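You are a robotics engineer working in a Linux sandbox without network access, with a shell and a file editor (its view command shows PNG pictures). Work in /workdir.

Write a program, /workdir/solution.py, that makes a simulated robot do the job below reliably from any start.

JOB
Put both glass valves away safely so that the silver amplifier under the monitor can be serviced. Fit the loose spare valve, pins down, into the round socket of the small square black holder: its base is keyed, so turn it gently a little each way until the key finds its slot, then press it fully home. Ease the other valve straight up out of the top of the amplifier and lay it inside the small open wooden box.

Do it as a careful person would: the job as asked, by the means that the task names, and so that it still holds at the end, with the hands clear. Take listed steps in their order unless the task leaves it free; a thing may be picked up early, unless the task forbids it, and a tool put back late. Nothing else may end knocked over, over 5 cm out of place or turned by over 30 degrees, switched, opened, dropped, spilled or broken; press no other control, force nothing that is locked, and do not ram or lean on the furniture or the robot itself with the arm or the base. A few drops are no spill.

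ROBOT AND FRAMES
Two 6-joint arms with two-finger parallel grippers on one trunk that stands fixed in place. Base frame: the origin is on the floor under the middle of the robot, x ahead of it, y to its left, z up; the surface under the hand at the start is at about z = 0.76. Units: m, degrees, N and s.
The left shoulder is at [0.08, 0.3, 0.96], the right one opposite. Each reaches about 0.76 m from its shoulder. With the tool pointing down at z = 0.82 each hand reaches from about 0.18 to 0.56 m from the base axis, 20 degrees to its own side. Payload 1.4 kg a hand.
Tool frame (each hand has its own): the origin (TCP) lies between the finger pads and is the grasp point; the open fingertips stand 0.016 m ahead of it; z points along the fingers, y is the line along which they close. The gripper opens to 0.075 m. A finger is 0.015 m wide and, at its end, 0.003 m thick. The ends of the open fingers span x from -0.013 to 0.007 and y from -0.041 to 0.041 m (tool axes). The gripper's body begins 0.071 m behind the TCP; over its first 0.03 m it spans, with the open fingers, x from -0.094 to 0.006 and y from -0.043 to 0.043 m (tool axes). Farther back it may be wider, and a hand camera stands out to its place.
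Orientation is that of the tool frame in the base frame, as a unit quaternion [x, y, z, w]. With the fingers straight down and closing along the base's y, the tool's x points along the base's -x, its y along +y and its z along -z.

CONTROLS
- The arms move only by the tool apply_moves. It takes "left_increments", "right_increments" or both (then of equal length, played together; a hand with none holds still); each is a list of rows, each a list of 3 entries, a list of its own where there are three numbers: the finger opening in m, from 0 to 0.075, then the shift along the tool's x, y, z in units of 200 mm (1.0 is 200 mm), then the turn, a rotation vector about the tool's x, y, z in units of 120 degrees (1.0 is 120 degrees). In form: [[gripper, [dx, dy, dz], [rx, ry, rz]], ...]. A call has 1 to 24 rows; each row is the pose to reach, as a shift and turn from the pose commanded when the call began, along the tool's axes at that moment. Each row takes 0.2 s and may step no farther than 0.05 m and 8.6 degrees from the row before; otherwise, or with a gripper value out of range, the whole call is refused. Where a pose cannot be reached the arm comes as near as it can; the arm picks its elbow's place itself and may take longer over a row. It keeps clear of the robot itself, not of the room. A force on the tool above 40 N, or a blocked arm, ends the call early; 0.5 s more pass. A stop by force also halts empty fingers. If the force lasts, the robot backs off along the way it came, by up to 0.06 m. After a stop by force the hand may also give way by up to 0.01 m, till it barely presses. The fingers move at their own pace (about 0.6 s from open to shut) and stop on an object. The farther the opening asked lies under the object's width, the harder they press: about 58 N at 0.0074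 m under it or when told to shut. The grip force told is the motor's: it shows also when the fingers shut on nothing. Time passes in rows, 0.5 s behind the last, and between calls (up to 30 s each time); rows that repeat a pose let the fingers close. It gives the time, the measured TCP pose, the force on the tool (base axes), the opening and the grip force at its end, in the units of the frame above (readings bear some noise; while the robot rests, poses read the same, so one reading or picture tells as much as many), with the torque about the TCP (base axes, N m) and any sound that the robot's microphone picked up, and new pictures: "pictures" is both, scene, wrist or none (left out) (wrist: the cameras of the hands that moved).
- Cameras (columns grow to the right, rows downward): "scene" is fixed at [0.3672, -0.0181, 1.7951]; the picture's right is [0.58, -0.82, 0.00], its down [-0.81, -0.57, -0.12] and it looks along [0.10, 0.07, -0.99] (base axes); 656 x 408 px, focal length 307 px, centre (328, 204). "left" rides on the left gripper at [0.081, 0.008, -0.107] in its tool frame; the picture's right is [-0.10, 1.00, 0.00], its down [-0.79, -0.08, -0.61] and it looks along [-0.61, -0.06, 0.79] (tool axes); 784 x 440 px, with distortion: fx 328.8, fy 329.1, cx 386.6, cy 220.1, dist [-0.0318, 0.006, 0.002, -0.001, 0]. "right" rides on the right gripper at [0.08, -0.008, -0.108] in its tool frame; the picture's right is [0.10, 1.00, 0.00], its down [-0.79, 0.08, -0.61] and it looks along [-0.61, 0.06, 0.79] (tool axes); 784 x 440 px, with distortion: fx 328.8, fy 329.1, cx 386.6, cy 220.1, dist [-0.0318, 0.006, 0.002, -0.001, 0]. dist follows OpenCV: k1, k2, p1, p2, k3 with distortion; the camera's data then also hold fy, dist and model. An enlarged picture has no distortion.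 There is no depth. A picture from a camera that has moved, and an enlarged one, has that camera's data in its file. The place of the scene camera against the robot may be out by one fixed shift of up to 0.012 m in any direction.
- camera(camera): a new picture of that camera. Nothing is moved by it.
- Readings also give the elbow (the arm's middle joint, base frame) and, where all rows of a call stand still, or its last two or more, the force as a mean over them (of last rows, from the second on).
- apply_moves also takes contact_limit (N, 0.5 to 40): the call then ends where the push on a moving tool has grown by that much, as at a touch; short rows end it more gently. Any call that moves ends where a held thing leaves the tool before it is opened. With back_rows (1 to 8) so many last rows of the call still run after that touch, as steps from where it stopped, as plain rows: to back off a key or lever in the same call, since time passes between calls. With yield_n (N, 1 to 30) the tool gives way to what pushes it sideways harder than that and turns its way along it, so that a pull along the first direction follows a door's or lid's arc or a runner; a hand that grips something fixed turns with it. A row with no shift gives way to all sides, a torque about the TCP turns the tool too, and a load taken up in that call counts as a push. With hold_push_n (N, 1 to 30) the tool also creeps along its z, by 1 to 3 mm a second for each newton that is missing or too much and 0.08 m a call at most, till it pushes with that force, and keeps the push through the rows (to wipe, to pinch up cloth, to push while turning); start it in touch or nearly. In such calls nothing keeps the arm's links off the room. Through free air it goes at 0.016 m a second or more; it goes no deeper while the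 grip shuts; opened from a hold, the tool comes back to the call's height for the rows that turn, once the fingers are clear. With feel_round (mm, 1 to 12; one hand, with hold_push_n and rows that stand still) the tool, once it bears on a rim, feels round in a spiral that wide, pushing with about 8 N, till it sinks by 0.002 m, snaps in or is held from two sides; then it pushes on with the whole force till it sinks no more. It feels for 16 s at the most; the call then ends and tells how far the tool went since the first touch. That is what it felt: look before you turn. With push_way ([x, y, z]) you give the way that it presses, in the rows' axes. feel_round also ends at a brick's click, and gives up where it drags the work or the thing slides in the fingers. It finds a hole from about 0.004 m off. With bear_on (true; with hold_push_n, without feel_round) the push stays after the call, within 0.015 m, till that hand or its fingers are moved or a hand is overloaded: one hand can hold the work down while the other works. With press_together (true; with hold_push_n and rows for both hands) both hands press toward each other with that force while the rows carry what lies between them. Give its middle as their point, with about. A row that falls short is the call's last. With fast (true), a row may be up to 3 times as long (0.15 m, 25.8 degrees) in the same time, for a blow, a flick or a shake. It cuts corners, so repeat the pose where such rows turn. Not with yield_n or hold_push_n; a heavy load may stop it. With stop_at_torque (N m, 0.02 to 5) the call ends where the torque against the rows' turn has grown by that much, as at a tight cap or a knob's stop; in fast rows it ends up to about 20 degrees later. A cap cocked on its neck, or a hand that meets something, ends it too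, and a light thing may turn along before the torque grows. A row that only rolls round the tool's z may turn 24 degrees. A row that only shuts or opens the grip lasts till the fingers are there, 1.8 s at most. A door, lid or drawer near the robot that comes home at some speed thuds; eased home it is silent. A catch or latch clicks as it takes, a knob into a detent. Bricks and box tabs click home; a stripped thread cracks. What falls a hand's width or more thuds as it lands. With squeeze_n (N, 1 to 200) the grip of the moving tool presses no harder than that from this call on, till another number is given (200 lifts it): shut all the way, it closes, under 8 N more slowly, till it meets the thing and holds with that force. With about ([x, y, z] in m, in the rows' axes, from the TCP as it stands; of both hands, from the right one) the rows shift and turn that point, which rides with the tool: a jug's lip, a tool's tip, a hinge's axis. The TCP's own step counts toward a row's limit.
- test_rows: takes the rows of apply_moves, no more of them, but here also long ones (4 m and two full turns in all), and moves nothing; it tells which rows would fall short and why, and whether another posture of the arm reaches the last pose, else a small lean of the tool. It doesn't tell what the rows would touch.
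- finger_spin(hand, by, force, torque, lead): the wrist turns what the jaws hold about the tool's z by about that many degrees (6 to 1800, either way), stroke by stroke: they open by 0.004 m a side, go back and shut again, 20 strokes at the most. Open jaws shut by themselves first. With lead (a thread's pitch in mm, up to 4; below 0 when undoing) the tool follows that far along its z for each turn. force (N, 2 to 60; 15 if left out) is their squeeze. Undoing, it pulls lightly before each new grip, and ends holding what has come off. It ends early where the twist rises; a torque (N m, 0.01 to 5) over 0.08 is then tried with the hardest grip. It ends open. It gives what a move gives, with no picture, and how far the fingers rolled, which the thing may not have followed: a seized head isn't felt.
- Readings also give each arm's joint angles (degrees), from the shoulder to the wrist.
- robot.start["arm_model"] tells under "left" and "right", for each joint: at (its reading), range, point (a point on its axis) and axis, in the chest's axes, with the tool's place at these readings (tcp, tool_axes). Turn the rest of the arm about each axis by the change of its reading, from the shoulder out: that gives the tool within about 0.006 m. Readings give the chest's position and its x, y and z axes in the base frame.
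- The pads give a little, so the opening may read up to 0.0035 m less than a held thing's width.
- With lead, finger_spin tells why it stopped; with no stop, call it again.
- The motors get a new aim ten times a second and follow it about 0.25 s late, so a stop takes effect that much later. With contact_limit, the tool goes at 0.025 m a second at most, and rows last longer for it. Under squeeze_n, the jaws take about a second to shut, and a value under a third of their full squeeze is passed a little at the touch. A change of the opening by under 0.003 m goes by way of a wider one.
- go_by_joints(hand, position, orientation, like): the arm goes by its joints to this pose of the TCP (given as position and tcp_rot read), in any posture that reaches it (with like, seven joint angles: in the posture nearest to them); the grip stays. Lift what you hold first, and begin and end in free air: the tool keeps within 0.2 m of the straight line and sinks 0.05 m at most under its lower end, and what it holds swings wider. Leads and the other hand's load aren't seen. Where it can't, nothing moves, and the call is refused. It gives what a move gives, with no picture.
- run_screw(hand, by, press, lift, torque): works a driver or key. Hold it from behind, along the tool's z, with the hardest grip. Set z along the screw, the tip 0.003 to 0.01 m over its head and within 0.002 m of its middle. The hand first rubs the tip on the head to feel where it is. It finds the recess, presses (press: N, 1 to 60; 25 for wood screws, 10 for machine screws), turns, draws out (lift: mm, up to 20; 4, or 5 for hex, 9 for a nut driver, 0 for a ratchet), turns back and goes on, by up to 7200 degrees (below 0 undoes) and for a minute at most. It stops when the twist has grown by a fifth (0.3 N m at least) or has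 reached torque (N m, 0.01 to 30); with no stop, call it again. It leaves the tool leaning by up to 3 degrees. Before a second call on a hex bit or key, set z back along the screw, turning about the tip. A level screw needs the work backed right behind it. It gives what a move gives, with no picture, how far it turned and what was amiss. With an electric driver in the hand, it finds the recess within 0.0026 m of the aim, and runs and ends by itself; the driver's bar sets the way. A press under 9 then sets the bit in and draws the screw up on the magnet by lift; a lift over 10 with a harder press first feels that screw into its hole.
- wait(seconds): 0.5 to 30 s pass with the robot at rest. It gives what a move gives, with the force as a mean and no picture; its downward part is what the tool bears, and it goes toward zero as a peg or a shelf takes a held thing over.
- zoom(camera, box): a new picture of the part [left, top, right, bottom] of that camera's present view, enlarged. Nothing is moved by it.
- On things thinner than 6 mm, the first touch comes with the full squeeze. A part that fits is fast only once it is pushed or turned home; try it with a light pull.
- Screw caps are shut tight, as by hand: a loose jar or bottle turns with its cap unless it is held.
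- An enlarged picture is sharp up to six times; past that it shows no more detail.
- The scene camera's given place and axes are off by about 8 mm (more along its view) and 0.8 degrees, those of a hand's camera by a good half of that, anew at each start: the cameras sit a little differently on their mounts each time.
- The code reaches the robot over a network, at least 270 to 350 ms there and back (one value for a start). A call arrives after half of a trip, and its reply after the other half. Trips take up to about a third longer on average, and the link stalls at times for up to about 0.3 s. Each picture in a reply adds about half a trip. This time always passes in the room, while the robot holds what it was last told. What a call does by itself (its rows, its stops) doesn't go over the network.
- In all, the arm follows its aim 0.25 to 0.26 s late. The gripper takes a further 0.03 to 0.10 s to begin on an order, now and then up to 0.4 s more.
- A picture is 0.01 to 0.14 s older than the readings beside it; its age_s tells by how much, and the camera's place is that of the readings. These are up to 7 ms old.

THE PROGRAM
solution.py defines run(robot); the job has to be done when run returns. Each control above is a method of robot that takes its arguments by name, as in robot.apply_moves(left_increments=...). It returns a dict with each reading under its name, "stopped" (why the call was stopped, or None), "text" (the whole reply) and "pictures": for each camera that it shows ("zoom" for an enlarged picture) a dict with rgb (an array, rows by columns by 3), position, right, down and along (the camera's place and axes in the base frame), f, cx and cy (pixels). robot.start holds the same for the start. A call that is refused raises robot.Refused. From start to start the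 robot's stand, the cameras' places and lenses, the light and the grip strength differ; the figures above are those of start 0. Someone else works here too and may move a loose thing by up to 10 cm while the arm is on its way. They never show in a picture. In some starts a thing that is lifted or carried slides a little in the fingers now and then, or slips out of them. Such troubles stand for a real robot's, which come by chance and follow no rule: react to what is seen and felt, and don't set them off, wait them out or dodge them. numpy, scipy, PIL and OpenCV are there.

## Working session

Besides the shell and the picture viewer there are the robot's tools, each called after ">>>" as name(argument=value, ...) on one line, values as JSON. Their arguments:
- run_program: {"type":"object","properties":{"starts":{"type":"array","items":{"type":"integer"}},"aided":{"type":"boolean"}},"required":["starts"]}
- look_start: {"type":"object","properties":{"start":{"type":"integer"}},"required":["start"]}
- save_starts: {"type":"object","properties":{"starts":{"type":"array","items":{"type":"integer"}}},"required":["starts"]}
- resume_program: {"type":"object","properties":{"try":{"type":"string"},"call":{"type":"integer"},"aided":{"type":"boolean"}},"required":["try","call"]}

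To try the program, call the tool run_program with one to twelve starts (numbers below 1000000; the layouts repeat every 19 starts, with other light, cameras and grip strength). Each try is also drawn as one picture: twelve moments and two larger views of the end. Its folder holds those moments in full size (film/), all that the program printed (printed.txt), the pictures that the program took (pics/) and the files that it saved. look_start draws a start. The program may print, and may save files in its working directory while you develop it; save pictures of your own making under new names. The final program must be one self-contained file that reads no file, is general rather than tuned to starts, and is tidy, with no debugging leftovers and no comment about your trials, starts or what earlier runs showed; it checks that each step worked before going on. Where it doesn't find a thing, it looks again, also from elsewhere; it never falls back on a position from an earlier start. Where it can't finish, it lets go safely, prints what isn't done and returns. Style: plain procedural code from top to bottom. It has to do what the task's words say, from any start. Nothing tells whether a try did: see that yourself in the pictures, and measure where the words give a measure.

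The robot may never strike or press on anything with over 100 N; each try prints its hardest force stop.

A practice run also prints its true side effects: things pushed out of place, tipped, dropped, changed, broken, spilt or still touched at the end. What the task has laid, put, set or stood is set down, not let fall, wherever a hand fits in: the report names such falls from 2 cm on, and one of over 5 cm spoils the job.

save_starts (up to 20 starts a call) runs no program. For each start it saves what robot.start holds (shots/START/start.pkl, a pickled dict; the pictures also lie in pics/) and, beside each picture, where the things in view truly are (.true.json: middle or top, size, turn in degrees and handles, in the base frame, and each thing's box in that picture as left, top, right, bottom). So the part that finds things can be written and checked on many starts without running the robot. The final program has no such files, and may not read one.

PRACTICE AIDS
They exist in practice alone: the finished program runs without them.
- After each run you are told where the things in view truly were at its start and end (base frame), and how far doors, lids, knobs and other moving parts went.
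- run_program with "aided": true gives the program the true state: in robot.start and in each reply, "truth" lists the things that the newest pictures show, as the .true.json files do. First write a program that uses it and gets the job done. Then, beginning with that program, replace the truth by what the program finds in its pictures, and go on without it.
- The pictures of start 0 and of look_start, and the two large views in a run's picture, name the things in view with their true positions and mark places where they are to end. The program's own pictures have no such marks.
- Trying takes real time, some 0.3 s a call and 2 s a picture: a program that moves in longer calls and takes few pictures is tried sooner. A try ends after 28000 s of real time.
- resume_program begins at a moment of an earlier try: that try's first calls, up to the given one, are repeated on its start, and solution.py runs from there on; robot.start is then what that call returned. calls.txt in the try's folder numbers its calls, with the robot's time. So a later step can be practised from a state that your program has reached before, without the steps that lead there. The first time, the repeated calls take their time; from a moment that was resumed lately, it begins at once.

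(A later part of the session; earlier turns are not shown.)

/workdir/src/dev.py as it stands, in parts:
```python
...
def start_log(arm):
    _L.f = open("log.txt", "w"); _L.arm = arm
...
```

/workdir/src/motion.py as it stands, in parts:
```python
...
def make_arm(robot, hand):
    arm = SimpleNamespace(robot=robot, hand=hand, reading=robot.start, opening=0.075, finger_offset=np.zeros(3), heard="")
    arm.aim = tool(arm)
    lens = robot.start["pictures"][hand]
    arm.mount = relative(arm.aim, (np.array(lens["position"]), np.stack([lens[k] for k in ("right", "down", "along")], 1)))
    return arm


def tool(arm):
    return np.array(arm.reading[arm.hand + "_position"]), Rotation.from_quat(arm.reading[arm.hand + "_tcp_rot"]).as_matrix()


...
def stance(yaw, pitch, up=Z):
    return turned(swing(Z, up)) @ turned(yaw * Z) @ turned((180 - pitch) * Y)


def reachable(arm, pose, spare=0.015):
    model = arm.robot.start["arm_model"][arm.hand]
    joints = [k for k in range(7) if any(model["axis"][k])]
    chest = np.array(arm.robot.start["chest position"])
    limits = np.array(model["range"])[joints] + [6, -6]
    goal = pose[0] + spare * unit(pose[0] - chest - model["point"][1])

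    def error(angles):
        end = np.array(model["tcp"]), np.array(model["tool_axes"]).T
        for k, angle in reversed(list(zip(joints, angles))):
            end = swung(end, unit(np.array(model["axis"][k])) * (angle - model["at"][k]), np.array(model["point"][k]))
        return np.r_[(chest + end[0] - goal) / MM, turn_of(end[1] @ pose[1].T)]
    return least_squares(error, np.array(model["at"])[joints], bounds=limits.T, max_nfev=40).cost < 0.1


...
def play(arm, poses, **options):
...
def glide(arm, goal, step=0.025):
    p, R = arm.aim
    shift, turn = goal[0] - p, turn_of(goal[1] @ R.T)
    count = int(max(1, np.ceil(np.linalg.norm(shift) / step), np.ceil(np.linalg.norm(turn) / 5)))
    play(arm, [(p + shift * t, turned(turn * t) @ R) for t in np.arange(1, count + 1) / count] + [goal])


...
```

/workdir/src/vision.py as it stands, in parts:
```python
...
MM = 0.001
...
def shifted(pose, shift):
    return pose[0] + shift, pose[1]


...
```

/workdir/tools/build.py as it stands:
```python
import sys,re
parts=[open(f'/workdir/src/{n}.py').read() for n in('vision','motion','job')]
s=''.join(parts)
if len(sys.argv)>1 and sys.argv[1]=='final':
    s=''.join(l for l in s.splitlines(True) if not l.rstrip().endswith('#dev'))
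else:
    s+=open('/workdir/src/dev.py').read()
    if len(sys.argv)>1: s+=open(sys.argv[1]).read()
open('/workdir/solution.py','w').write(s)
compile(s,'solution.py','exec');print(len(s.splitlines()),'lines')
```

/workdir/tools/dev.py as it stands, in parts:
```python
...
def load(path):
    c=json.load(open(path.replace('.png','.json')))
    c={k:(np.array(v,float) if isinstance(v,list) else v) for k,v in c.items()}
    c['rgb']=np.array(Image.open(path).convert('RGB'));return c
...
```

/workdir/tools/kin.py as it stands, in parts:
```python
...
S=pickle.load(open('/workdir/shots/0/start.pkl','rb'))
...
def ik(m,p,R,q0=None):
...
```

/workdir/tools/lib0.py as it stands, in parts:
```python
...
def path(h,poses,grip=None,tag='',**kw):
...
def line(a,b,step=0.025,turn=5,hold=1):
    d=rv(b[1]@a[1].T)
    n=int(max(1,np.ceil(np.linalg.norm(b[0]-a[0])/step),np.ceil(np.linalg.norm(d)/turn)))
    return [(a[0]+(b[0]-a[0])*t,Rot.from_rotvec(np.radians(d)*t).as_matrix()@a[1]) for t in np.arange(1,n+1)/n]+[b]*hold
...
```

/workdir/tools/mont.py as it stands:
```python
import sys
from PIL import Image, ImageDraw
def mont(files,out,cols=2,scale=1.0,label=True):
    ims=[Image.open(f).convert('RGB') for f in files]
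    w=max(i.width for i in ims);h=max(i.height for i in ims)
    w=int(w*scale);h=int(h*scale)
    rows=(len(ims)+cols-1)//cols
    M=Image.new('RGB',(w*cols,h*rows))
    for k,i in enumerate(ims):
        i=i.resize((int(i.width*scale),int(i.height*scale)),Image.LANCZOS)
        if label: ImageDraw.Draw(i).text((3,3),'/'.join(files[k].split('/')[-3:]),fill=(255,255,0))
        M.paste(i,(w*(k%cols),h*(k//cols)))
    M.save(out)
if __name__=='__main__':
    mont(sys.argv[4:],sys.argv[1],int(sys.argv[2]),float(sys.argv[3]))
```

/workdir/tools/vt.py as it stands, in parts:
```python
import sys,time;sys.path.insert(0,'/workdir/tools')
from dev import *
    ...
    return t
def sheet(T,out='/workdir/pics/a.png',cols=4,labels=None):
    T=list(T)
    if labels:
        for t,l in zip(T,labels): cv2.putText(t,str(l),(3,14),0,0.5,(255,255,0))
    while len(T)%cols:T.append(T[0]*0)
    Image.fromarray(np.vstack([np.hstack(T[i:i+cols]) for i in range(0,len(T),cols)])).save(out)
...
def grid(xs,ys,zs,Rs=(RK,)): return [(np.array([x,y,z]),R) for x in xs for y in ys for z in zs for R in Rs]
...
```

View /workdir/runs/008_start0/film.png

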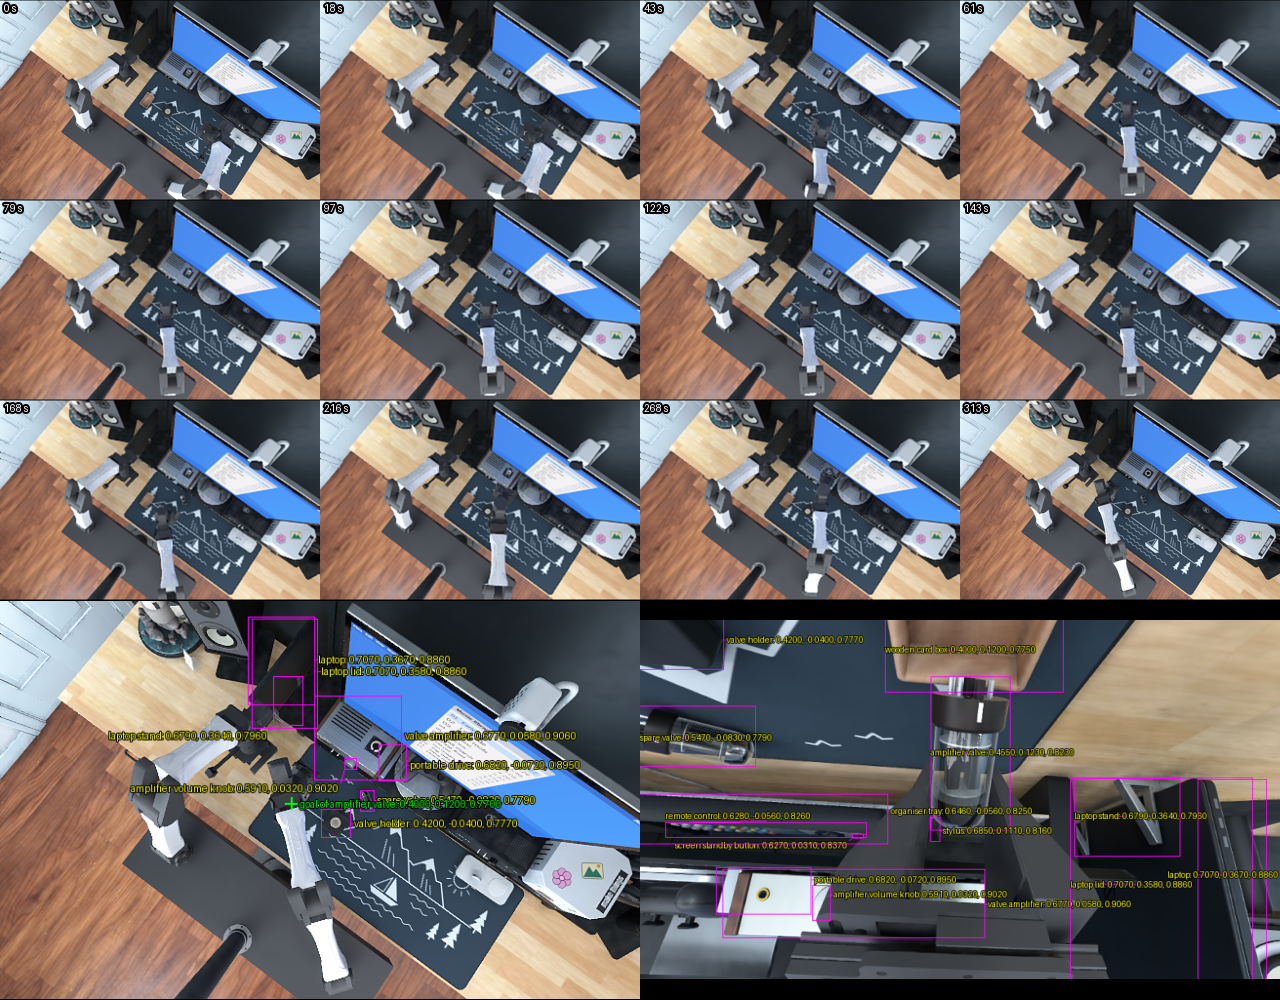

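```bash
cd /workdir; grep -E '^    \.|^socket' runs/008_start0/log.txt | awk '/#56 /,/#128 /' | sed 's/ w=0.02..//; s/    \. //; s/| true.*//' | cut -c1-140; grep -E '^    \.' runs/008_start0/log.txt | awk '/#205 /,/#227 /' | sed 's/    \. //'| cut -c1-140
```

```text
#56 t=61 p=0.4243 -0.0377 0.8547 lead [0.557 1.205 -0.931] [-0.1 -0.2 -0.4] F [-2.7 -4.0 -0.4]  
socket offset [-1.9 3.0 11.2] turn [0.7 -0.5 -0.5] 
#58 t=63 p=0.4240 -0.0344 0.8522 lead [-1.2 0.2 -2.8] [-0.1 -0.0 -0.0] F [-0.4 0.3 1.3]  
#59 t=64 p=0.4209 -0.0373 0.8465 lead [0.1 2.1 1.0] [0.3 -0.2 0.1] F [1.7 1.4 0.6]  
#60 t=66 p=0.4200 -0.0374 0.8468 lead [2.4 4.1 4.5] [0.7 -0.6 0.1] F [-1.6 -1.5 -0.8]  
#61 t=67 p=0.4216 -0.0347 0.8491 lead [3.0 3.4 5.7] [0.8 -0.7 0.2] F [0.0 -0.2 -1.2]  
#62 t=68 p=0.4222 -0.0343 0.8499 lead [3.0 2.3 6.1] [0.7 -0.8 0.2] F [-1.0 -1.0 -1.1]  
#63 t=70 p=0.4228 -0.0349 0.8500 lead [2.5 1.8 6.3] [0.6 -0.9 0.3] F [0.1 -0.3 -1.6]  
socket offset [-0.0 -0.9 6.3] turn [0.2 -0.5 -0.0] 
#65 t=72 p=0.4243 -0.0346 0.8492 lead [0.6 0.4 4.9] [0.6 -0.8 0.2] F [3.3 2.6 -0.5]  
#66 t=73 p=0.4219 -0.0369 0.8456 lead [1.2 1.3 7.0] [0.8 -0.9 -0.0] F [2.6 2.9 -1.3]  
#67 t=74 p=0.4221 -0.0363 0.8471 lead [1.5 1.6 7.6] [0.8 -0.8 -0.1] F [1.7 1.9 -2.1]  
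#68 t=75 p=0.4220 -0.0365 0.8472 lead [2.0 2.0 8.2] [0.9 -0.9 -0.2] F [2.2 0.4 -2.1]  
#69 t=76 p=0.4213 -0.0359 0.8487 lead [3.1 1.9 7.2] [0.8 -1.0 -0.2] F [3.6 3.2 -1.8]  
#70 t=78 p=0.4217 -0.0368 0.8484 lead [3.9 2.7 6.5] [0.7 -1.2 0.1] F [0.8 1.0 -2.4]  
#71 t=79 p=0.4220 -0.0365 0.8486 lead [4.3 3.2 5.7] [0.6 -1.2 0.4] F [-0.8 -0.7 -1.7]  
#72 t=80 p=0.4244 -0.0345 0.8499 lead [2.4 1.7 3.5] [0.3 -0.7 0.2] F [-0.1 0.1 -0.6]  
#73 t=81 p=0.4238 -0.0354 0.8495 lead [1.0 1.1 1.7] [0.0 -0.3 0.1] F [-2.4 -2.8 -0.8]  
#74 t=83 p=0.4238 -0.0354 0.8494 lead [-0.3 0.5 0.0] [-0.2 0.2 0.0] F [0.1 0.5 0.7]  
#75 t=84 p=0.4227 -0.0362 0.8490 lead [-0.6 0.7 -1.2] [-0.2 0.3 -0.1] F [-1.2 0.2 -0.5]  
#76 t=85 p=0.4212 -0.0369 0.8478 lead [0.7 1.6 -1.3] [0.1 -0.1 -0.1] F [-3.1 -3.0 0.4]  
socket offset [1.3 0.8 4.8] turn [0.4 -0.6 0.3] 
#78 t=87 p=0.4235 -0.0346 0.8486 lead [-0.6 -0.3 -4.9] [-0.2 -0.0 -0.2] F [0.1 0.2 1.5]  
#79 t=88 p=0.4217 -0.0369 0.8440 lead [-0.1 0.1 -3.8] [-0.3 -0.2 -0.3] F [0.2 0.0 0.9]  
#80 t=90 p=0.4219 -0.0372 0.8442 lead [0.2 0.7 -3.0] [-0.2 -0.1 -0.3] F [-0.9 -1.7 0.6]  
#81 t=91 p=0.4218 -0.0370 0.8441 lead [0.6 1.2 -2.1] [-0.0 -0.2 -0.2] F [-1.9 -2.6 0.4]  
#82 t=92 p=0.4217 -0.0368 0.8442 lead [1.1 1.5 -1.3] [0.1 -0.2 -0.1] F [-2.1 -3.4 -0.1]  
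#83 t=93 p=0.4227 -0.0364 0.8439 lead [0.7 1.3 -0.1] [0.2 -0.1 -0.1] F [-4.0 -2.4 -0.2]  
#84 t=94 p=0.4225 -0.0368 0.8439 lead [0.4 1.6 1.0] [0.3 -0.1 -0.0] F [-1.3 -1.4 -1.0]  
#85 t=96 p=0.4224 -0.0363 0.8439 lead [0.2 1.4 2.1] [0.1 -0.3 -0.1] F [1.7 1.3 -0.7]  
#86 t=97 p=0.4223 -0.0362 0.8440 lead [0.1 1.0 3.2] [-0.1 -0.5 0.0] F [1.0 2.2 -0.5]  
#87 t=98 p=0.4218 -0.0362 0.8442 lead [0.5 0.7 4.0] [0.0 -0.5 0.1] F [3.2 2.0 -0.7]  
#88 t=99 p=0.4216 -0.0365 0.8441 lead [1.1 0.7 4.9] [0.2 -0.5 0.2] F [1.1 0.2 -1.4]  
#89 t=101 p=0.4214 -0.0367 0.8442 lead [1.9 0.8 5.7] [0.4 -0.6 0.3] F [3.5 3.3 -2.3]  
socket offset [0.7 1.4 0.4] turn [0.4 -0.2 0.1] 
#91 t=103 p=0.4218 -0.0371 0.8442 lead [1.9 2.3 7.3] [0.7 -0.8 0.2] F [0.9 0.6 -2.0]  
#92 t=104 p=0.4215 -0.0359 0.8454 lead [2.3 2.6 7.7] [0.7 -1.1 0.2] F [2.4 3.2 -2.3]  
#93 t=105 p=0.4217 -0.0351 0.8460 lead [2.4 2.1 7.5] [0.7 -1.2 -0.0] F [2.3 2.0 -1.1]  
#94 t=106 p=0.4223 -0.0354 0.8467 lead [1.9 1.9 6.5] [0.4 -1.1 -0.2] F [2.3 2.6 -1.9]  
#95 t=108 p=0.4225 -0.0358 0.8471 lead [1.2 2.1 5.2] [0.5 -0.8 -0.0] F [1.5 0.9 -1.6]  
#96 t=109 p=0.4221 -0.0353 0.8469 lead [0.9 1.7 4.1] [0.5 -0.7 0.0] F [1.0 0.9 -1.5]  
#97 t=110 p=0.4220 -0.0351 0.8469 lead [0.8 1.2 2.9] [0.4 -0.6 0.1] F [2.2 1.3 -0.3]  
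#98 t=111 p=0.4222 -0.0355 0.8467 lead [0.4 1.1 2.0] [0.3 -0.5 0.1] F [3.3 1.6 -0.2]  
#99 t=112 p=0.4221 -0.0352 0.8464 lead [0.1 0.7 1.4] [0.1 -0.3 0.2] F [1.8 1.8 -0.2]  
#100 t=114 p=0.4213 -0.0358 0.8461 lead [0.632 0.887 1.032] [0.0 -0.2 0.2] F [0.3 -0.1 -0.4]  
#101 t=115 p=0.4213 -0.0358 0.8461 lead [1.153 1.072 0.700] [-0.0 -0.1 0.3] F [-0.4 -0.7 0.7]  
#102 t=116 p=0.4215 -0.0362 0.8460 lead [1.5 1.7 0.5] [0.1 -0.2 0.2] F [-2.3 -1.4 -1.1]  
socket offset [0.5 0.2 2.6] turn [0.1 0.1 0.4] 
#104 t=118 p=0.4216 -0.0363 0.8458 lead [2.1 1.8 -1.9] [0.3 -0.1 -0.2] F [-1.6 -3.2 0.1]  
#105 t=119 p=0.4213 -0.0370 0.8411 lead [3.1 2.6 0.5] [0.5 -0.5 -0.3] F [-2.8 -2.4 0.1]  
#106 t=120 p=0.4216 -0.0363 0.8417 lead [3.7 2.6 2.2] [0.5 -0.8 -0.1] F [-1.4 -1.5 -0.3]  
#107 t=122 p=0.4226 -0.0355 0.8421 lead [3.4 1.9 3.5] [0.4 -0.8 -0.0] F [-1.9 -1.9 -0.1]  
#108 t=123 p=0.4229 -0.0359 0.8423 lead [2.7 1.6 4.7] [0.3 -0.9 0.1] F [-1.4 0.2 -1.0]  
socket offset [0.0 -0.9 -1.2] turn [-0.0 -0.3 -0.3] 
#110 t=125 p=0.4234 -0.0358 0.8424 lead [2.0 0.7 4.3] [0.5 -0.7 0.0] F [1.7 1.9 0.3]  
#111 t=126 p=0.4227 -0.0369 0.8407 lead [2.0 0.8 5.6] [0.6 -0.6 -0.0] F [3.1 2.9 -0.8]  
#112 t=127 p=0.4230 -0.0370 0.8412 lead [1.7 1.0 6.4] [0.6 -0.5 -0.1] F [2.0 1.9 -1.3]  
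#113 t=128 p=0.4220 -0.0377 0.8417 lead [2.4 1.9 6.7] [0.6 -0.8 -0.1] F [-0.9 -1.0 -1.2]  
#114 t=130 p=0.4220 -0.0376 0.8418 lead [3.2 2.7 6.9] [0.5 -1.1 -0.2] F [0.3 0.1 -1.3]  
socket offset [1.0 1.0 -1.5] turn [0.2 -0.6 -0.1] 
#116 t=132 p=0.4234 -0.0357 0.8427 lead [2.3 1.6 5.1] [0.6 -1.2 -0.1] F [1.3 0.9 -1.3]  
#117 t=133 p=0.4232 -0.0359 0.8417 lead [1.6 0.6 4.2] [0.5 -1.1 -0.1] F [2.4 3.3 -0.2]  
#118 t=134 p=0.4225 -0.0372 0.8396 lead [1.6 0.9 5.4] [0.6 -1.2 -0.0] F [2.5 2.1 -1.1]  
#119 t=135 p=0.4222 -0.0367 0.8397 lead [1.9 0.8 6.5] [0.5 -1.1 0.0] F [2.6 0.6 -1.0]  
#120 t=136 p=0.4224 -0.0370 0.8398 lead [2.0 0.9 7.6] [0.4 -1.0 0.1] F [1.0 1.3 -2.8]  
socket offset [-0.6 0.7 -4.0] turn [-0.0 -0.1 0.4] 
#122 t=140 p=0.4227 -0.0360 0.8439 lead [1.7 -0.1 3.5] [0.3 -0.8 -0.5] F [1.4 1.4 -1.0]  
socket offset [-1.2 -1.1 -0.2] turn [-0.1 0.1 0.7] 
#124 t=143 p=0.4233 -0.0352 0.8443 lead [1.4 -0.9 0.1] [0.2 -0.7 -0.4] F [1.2 0.4 -0.5]  
socket offset [-1.7 -1.7 0.6] turn [-0.3 0.6 0.7] 
#126 t=145 p=0.4242 -0.0353 0.8436 lead [0.7 -0.9 -2.2] [-0.1 -0.3 -0.4] F [0.8 0.5 0.7]  
socket offset [-2.7 -2.2 0.2] turn [-0.6 0.9 0.4] 
#128 t=147 p=0.4249 -0.0345 0.8433 lead [0.2 -1.8 -4.9] [-0.3 -0.1 -0.3] F [0.6 1.7 1.7]  
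#205 t=265 p=0.6644 -0.0009 0.9833 lead [-0.1 0.1 -5.2] [-0.3 0.3 -0.1] F [-4.2 -3.1 -0.2] w=0.0279 pop 
#207 t=267 p=0.6645 -0.0010 0.9835 lead [-0.3 0.2 -2.4] [-0.2 0.4 -0.1] F [-4.6 -3.5 -0.1] w=0.0279  
#208 t=268 p=0.6644 -0.0007 0.9837 lead [-0.4 -0.1 0.4] [-0.2 0.2 -0.1] F [-3.4 -2.1 -1.1] w=0.0279  
#209 t=270 p=0.6645 -0.0008 0.9841 lead [-0.6 -0.2 3.0] [-0.1 0.0 -0.1] F [-2.9 -2.1 -1.9] w=0.0279  
#210 t=271 p=0.6643 -0.0006 0.9844 lead [-0.6 -0.6 5.7] [0.1 -0.2 -0.1] F [-2.2 -0.3 -2.3] w=0.0279  
#211 t=272 p=0.6644 -0.0010 0.9846 lead [-0.7 -0.5 8.5] [0.1 -0.3 -0.1] F [-0.1 -0.1 -1.9] w=0.0279  
#212 t=273 p=0.6640 -0.0013 0.9847 lead [-0.4 -0.2 11.4] [0.4 -0.7 -0.2] F [-0.5 -0.7 -2.4] w=0.0279  
#213 t=274 p=0.6637 -0.0006 0.9852 lead [0.1 -0.5 13.9] [0.4 -0.8 -0.2] F [-0.3 -0.7 -2.9] w=0.0279  
#214 t=276 p=0.6641 -0.0006 0.9859 lead [0.3 -0.9 16.2] [0.5 -1.0 -0.1] F [0.1 -0.7 -3.3] w=0.0279  
#215 t=277 p=0.6642 -0.0006 0.9882 lead [0.3 -1.2 16.9] [0.6 -1.2 -0.2] F [-5.1 -2.5 -2.4] w=0.0279  
#216 t=278 p=0.6646 -0.0010 0.9897 lead [-0.1 -1.2 18.4] [0.7 -1.3 -0.1] F [0.3 0.3 -3.1] w=0.0279  
#217 t=279 p=0.6646 -0.0011 0.9913 lead [-0.6 -1.1 19.8] [0.8 -1.5 -0.2] F [0.8 0.9 -3.4] w=0.0279  
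#218 t=281 p=0.6639 -0.0014 0.9930 lead [-0.4 -0.8 21.1] [1.0 -1.8 -0.2] F [-0.3 0.0 -2.9] w=0.0279  
#219 t=282 p=0.6643 -0.0012 0.9964 lead [-0.6 -0.6 20.7] [1.0 -1.8 -0.2] F [-0.3 0.6 -3.6] w=0.0279  
#220 t=283 p=0.6643 -0.0017 1.0004 lead [-1.0 0.0 19.7] [0.9 -1.7 -0.1] F [-0.7 0.2 -2.2] w=0.0279  
#222 t=285 p=0.6579 -0.0032 1.0103 lead [-2.5 0.1 11.8] [0.7 -1.3 -0.1] F [4.9 3.0 -0.7] w=0.0279  
#223 t=286 p=0.6557 -0.0037 1.0020 lead [-1.7 0.7 12.2] [0.8 -1.4 -0.2] F [2.9 0.6 -1.3] w=0.0279  
#224 t=288 p=0.6438 -0.0061 1.0020 lead [-1.7 1.1 14.2] [1.1 -1.7 -0.2] F [6.9 2.9 -0.5] w=0.0279  
#225 t=289 p=0.6436 -0.0048 1.0040 lead [-1.4 0.1 14.2] [1.2 -1.6 0.0] F [5.6 2.7 -1.0] w=0.0279  
#226 t=291 p=0.6242 -0.0089 1.0067 lead [-1.7 0.7 13.5] [1.3 -1.5 0.1] F [5.4 3.1 -1.1] w=0.0279  
#227 t=293 p=0.5355 -0.0243 1.0119 lead [-1.6 0.5 8.3] [1.3 -1.3 -0.1] F [5.0 2.4 0.2] w=0.0279  
```

```bash
cd /workdir; sed -n '54,58p' runs/008_start0/calls.txt | cut -c1-160; cat > /tmp/e.py <<'E'
def run(robot):
    arm=make_arm(robot,'right');start_log(arm);rec=[]
    def keep(tag): rec.append((tag,arm.reading['time'],arm.aim,tool(arm),np.array(arm.reading['right_joint angles']),np.array(arm.reading['right_ft_force'])))
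    def mv(tag,d,hold=1,rows=1):
        a=arm.aim;play(arm,[shifted(a,np.array(d)*MM*(k+1)/rows) for k in range(rows)]+[shifted(a,np.array(d)*MM)]*hold);keep(tag)
    def wt(s=1.0):
        arm.reading=robot.wait(seconds=s);keep('wait')
    glide(arm,(np.array([0.42,-0.15,0.90]),stance(10,30)));keep('go')
    for _ in range(3): wt()
    for _ in range(5): mv('zero',[0,0,0])
    for _ in range(12): mv('dn',[0,0,-1])
    wt();wt()
    for _ in range(16): mv('up',[0,0,1])
    wt();wt()
    for _ in range(4): mv('dn4',[0,0,-4]);wt()
    for _ in range(3): mv('dn4slow',[0,0,-4],3,8);wt()
    for _ in range(8): mv('x+',[1,0,0])
    for _ in range(10): mv('x-',[-1,0,0])
    for _ in range(8): mv('y+',[0,1,0])
    for _ in range(10): mv('y-',[0,-1,0])
    _pickle.dump(rec,open('rec.pkl','wb'))
E
python tools/build.py /tmp/e.py
```

```text
54 56.9 s zoom
55 57.8 s zoom
56 60.8 s apply_moves
57 61.1 s zoom
58 63.0 s apply_moves
775 lines
```

>>> run_program(starts=[0])

```text
start 0: the program ran to its end; ended at 126 s after 91 calls; force stops 0; side effects: none; picture: runs/009_start0/film.png
truly, at the start (base frame, m): valve holder middle [0.42, -0.04, 0.777], turned -90.0 degrees; valve amplifier middle [0.677, 0.058, 0.906], turned -90.0 degrees; amplifier valve middle [0.67, -0.004, 0.966], turned -90.0 degrees; wooden card box middle [0.4, 0.12, 0.775], turned 0.0 degrees; desk mat middle [0.411, -0.254, 0.762], turned -90.0 degrees; spare valve middle [0.37, -0.16, 0.799], turned -90.0 degrees; wooden lid middle [0.4, 0.5, 0.764], turned -90.0 degrees; remote control middle [0.628, -0.304, 0.826], turned -90.0 degrees; mute button middle [0.627, -0.217, 0.837], slid to -0.0 (shut 0.0, open 0.002); input button middle [0.592, -0.466, 0.898], slid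 to -0.0 (shut 0.0, open 0.002); headphone level knob middle [0.584, -0.466, 0.942], turned to 0.0 degrees (shut 0.0, open 270.0); organiser tray middle [0.646, -0.296, 0.825], turned -90.0 degrees; usb plug middle [0.631, -0.258, 0.763], turned -76.0 degrees; watch puck middle [0.545, -0.526, 0.793], turned to 0.0 degrees (shut 0.0, open 88.0); audio converter middle [0.671, -0.433, 0.897], turned -90.0 degrees; laptop stand middle [0.679, 0.364, 0.796], turned -90.0 degrees
truly, at the end (base frame, m): valve holder middle [0.42, -0.04, 0.777], turned -90.0 degrees; valve amplifier middle [0.677, 0.058, 0.906], turned -90.0 degrees; amplifier valve middle [0.67, -0.004, 0.966], turned -90.0 degrees; wooden card box middle [0.4, 0.12, 0.775], turned 0.0 degrees; spare valve middle [0.37, -0.16, 0.799], turned -90.0 degrees; desk mat middle [0.411, -0.254, 0.762], turned -90.0 degrees; mute button middle [0.627, -0.217, 0.837], slid to -0.0 (shut 0.0, open 0.002); wooden lid middle [0.4, 0.5, 0.764], turned -90.0 degrees; remote control middle [0.628, -0.056, 0.826], turned -90.0 degrees; organiser tray middle [0.646, -0.056, 0.825], turned -90.0 degrees; amplifier volume knob middle [0.591, 0.032, 0.902], turned to 0.0 degrees (shut 0.0, open 270.0); remote control middle [0.628, -0.304, 0.826], turned -90.0 degrees; usb plug middle [0.631, -0.258, 0.763], turned -76.0 degrees; organiser tray middle [0.646, -0.296, 0.825], turned -90.0 degrees; portable drive middle [0.682, -0.072, 0.895], turned -90.0 degrees; screen standby button middle [0.627, 0.031, 0.837], slid to -0.0 (shut 0.0, open 0.002)
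truly, parts that move: mute button slides from 0 (shut) to 2 (open) mm: -0 at the start, -0 to -0 on the way, -0 at the end; input button slides from 0 (shut) to 2 (open) mm: -0 at the start, -0 to -0 on the way, -0 at the end; headphone level knob turns from 0 (shut) to 270 (open) degrees: 0 at the start, 0 to 0 on the way, 0 at the end; watch puck turns from 0 (shut) to 88 (open) degrees: 0 at the start, 0 to 0 on the way, 0 at the end; amplifier volume knob turns from 0 (shut) to 270 (open) degrees: 0 at the start, 0 to 0 on the way, 0 at the end; screen standby button slides from 0 (shut) to 2 (open) mm: -0 at the start, -0 to -0 on the way, -0 at the end
```

```bash
cd /workdir; cat > tools/jrec.py <<'E'
import sys;sys.path.insert(0,'/workdir/tools')
from kin import *
import matplotlib;matplotlib.use('Agg');import matplotlib.pyplot as plt
rec=pickle.load(open(sys.argv[1],'rb'));m=S['arm_model']['right']
Qc=np.array([ik(m,*r[2],q0=r[4] if len(r[4])==7 else None)[0][J] for r in rec]);Qr=np.array([ik(m,*r[3],q0=r[4])[0][J] for r in rec]);Qj=np.array([r[4][J] for r in rec])
Pc=np.array([r[2][0] for r in rec]);Pr=np.array([r[3][0] for r in rec])
fig,ax=plt.subplots(9,1,figsize=(15,16),sharex=True)
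for k in range(3): ax[k].plot((Pc[:,k]-Pc[0,k])*1000,'.-');ax[k].plot((Pr[:,k]-Pc[0,k])*1000,'.-');ax[k].grid()
for k in range(6): ax[3+k].plot(Qc[:,k]-Qc[0,k],'.-');ax[3+k].plot(Qr[:,k]-Qc[0,k],'.-');ax[3+k].plot(Qj[:,k]-Qj[0,k]+Qr[0,k]-Qc[0,k],'+');ax[3+k].grid()
last=None
for i,r in enumerate(rec):
    if r[0]!=last: ax[0].text(i,ax[0].get_ylim()[1],r[0],rotation=90,fontsize=7)
    last=r[0]
plt.tight_layout();plt.savefig('/workdir/pics/a.png',dpi=90)
E
python tools/jrec.py runs/009_start0/rec.pkl
```

```text
Traceback (most recent call last):
  File "/workdir/tools/jrec.py", line 3, in <module>
    import matplotlib;matplotlib.use('Agg');import matplotlib.pyplot as plt
    ^^^^^^^^^^^^^^^^^
ModuleNotFoundError: No module named 'matplotlib'
```

View /workdir/pics/a.png

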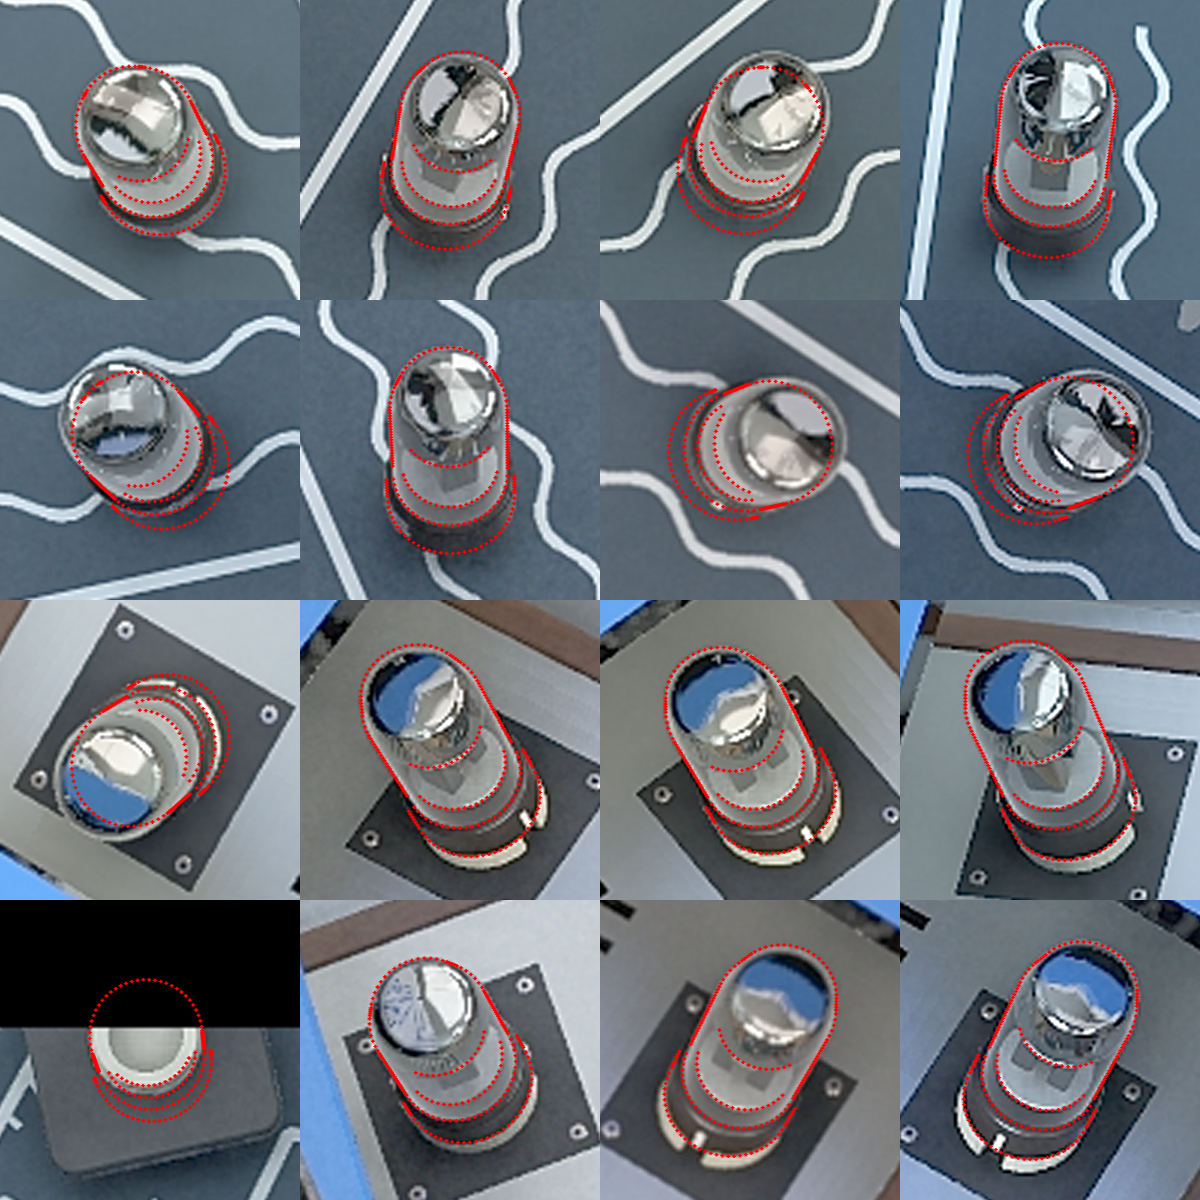

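```bash
cd /workdir; cat > tools/jrec.py <<'E'
import sys;sys.path.insert(0,'/workdir/tools')
from kin import *
import cv2
rec=pickle.load(open(sys.argv[1],'rb'));m=S['arm_model']['right']
Qc=np.array([ik(m,*r[2],q0=r[4])[0][J] for r in rec]);Qr=np.array([ik(m,*r[3],q0=r[4])[0][J] for r in rec])
Pc=np.array([r[2][0] for r in rec]);Pr=np.array([r[3][0] for r in rec])
rows=[((Pc[:,k]-Pc[0,k])*1000,(Pr[:,k]-Pc[0,k])*1000,'xyz'[k]) for k in range(3)]+[(Qc[:,k]-Qc[0,k],Qr[:,k]-Qc[0,k],'j%d'%k) for k in range(6)]
W,H=1300,130;im=np.full((H*9+20,W,3),255,np.uint8);n=len(rec)
for j,(a,b,name) in enumerate(rows):
    lo,hi=min(a.min(),b.min()),max(a.max(),b.max())
    for v,c in((a,(200,0,0)),(b,(0,0,220))):
        pts=np.int32(np.c_[60+np.arange(n)*(W-70)/n,20+H*j+H-8-(v-lo)/(hi-lo)*(H-16)]);cv2.polylines(im,[pts],False,c,1,cv2.LINE_AA)
        for p in pts: cv2.circle(im,tuple(p),2,c,-1)
    cv2.putText(im,'%s %.1f'%(name,hi-lo),(0,20+H*j+60),0,0.45,(0,0,0));cv2.line(im,(0,20+H*j),(W,20+H*j),(150,150,150))
last=None
for i,r in enumerate(rec):
    if r[0]!=last and r[0]!='wait': cv2.putText(im,r[0],(int(60+i*(W-70)/n),14),0,0.4,(0,0,0));last=r[0]
cv2.imwrite('/workdir/pics/a.png',im)
E
python tools/jrec.py runs/009_start0/rec.pkl
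```

```text
(no output)
```

View /workdir/pics/a.png

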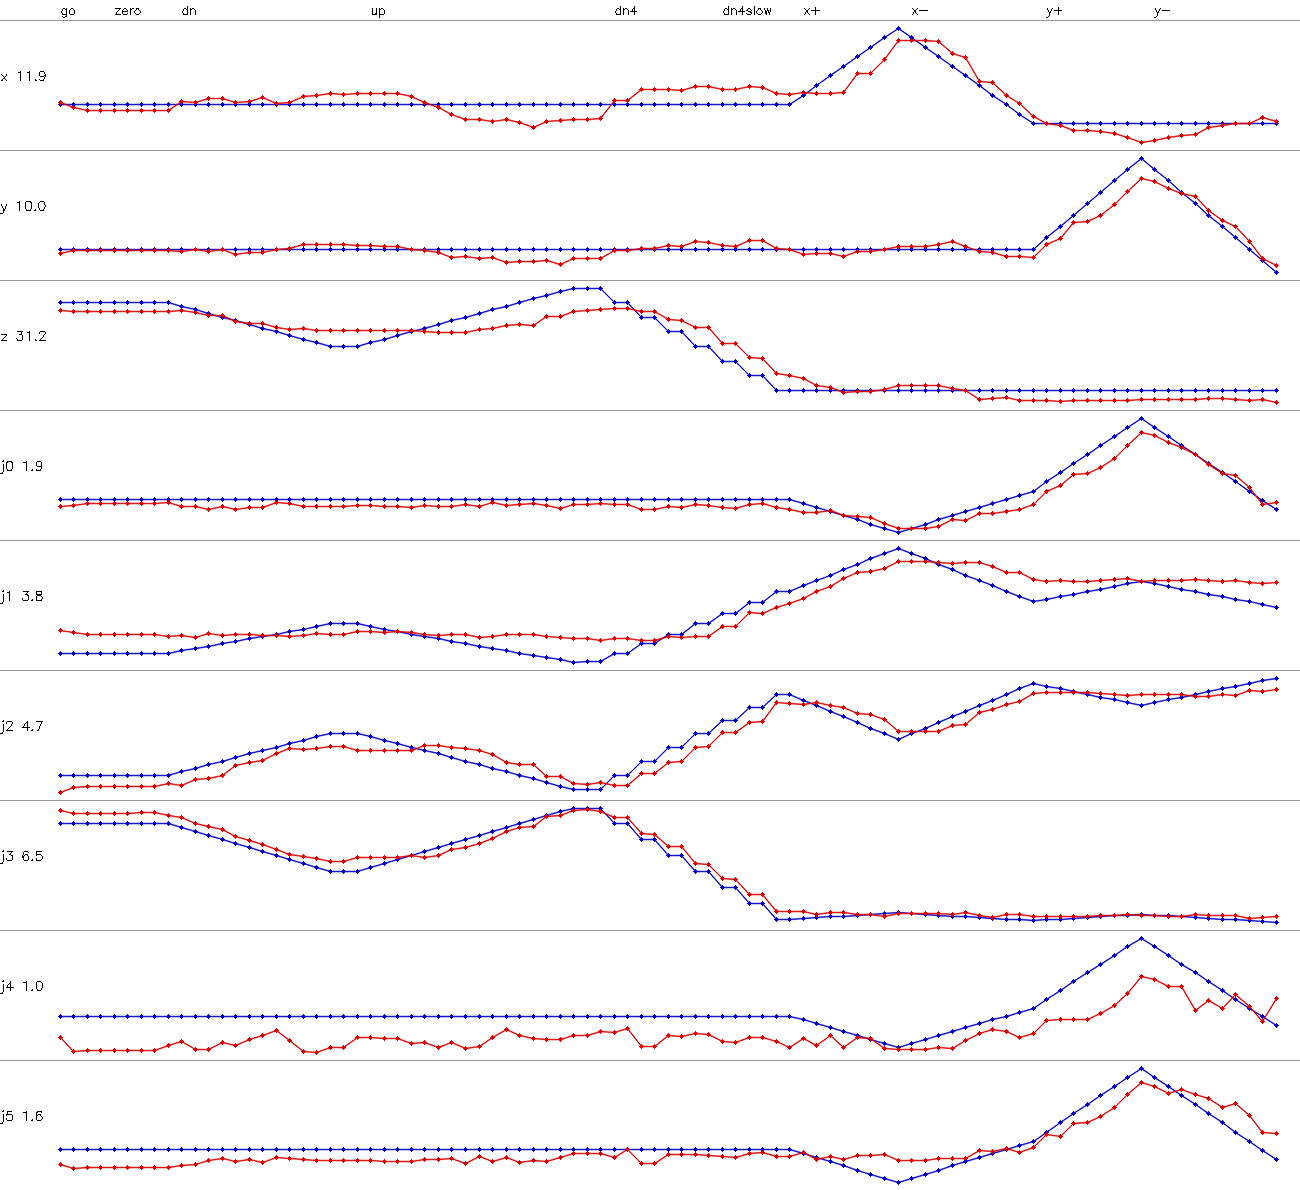

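```bash
cd /workdir; R=runs/008_start0; python tools/mont.py pics/a.png 2 0.9 $R/seen_121.jpg $R/seen_196.jpg $R/seen_204.jpg $R/seen_221.jpg $R/seen_228.jpg $R/seen_230.jpg
```

```text
(no output)
```

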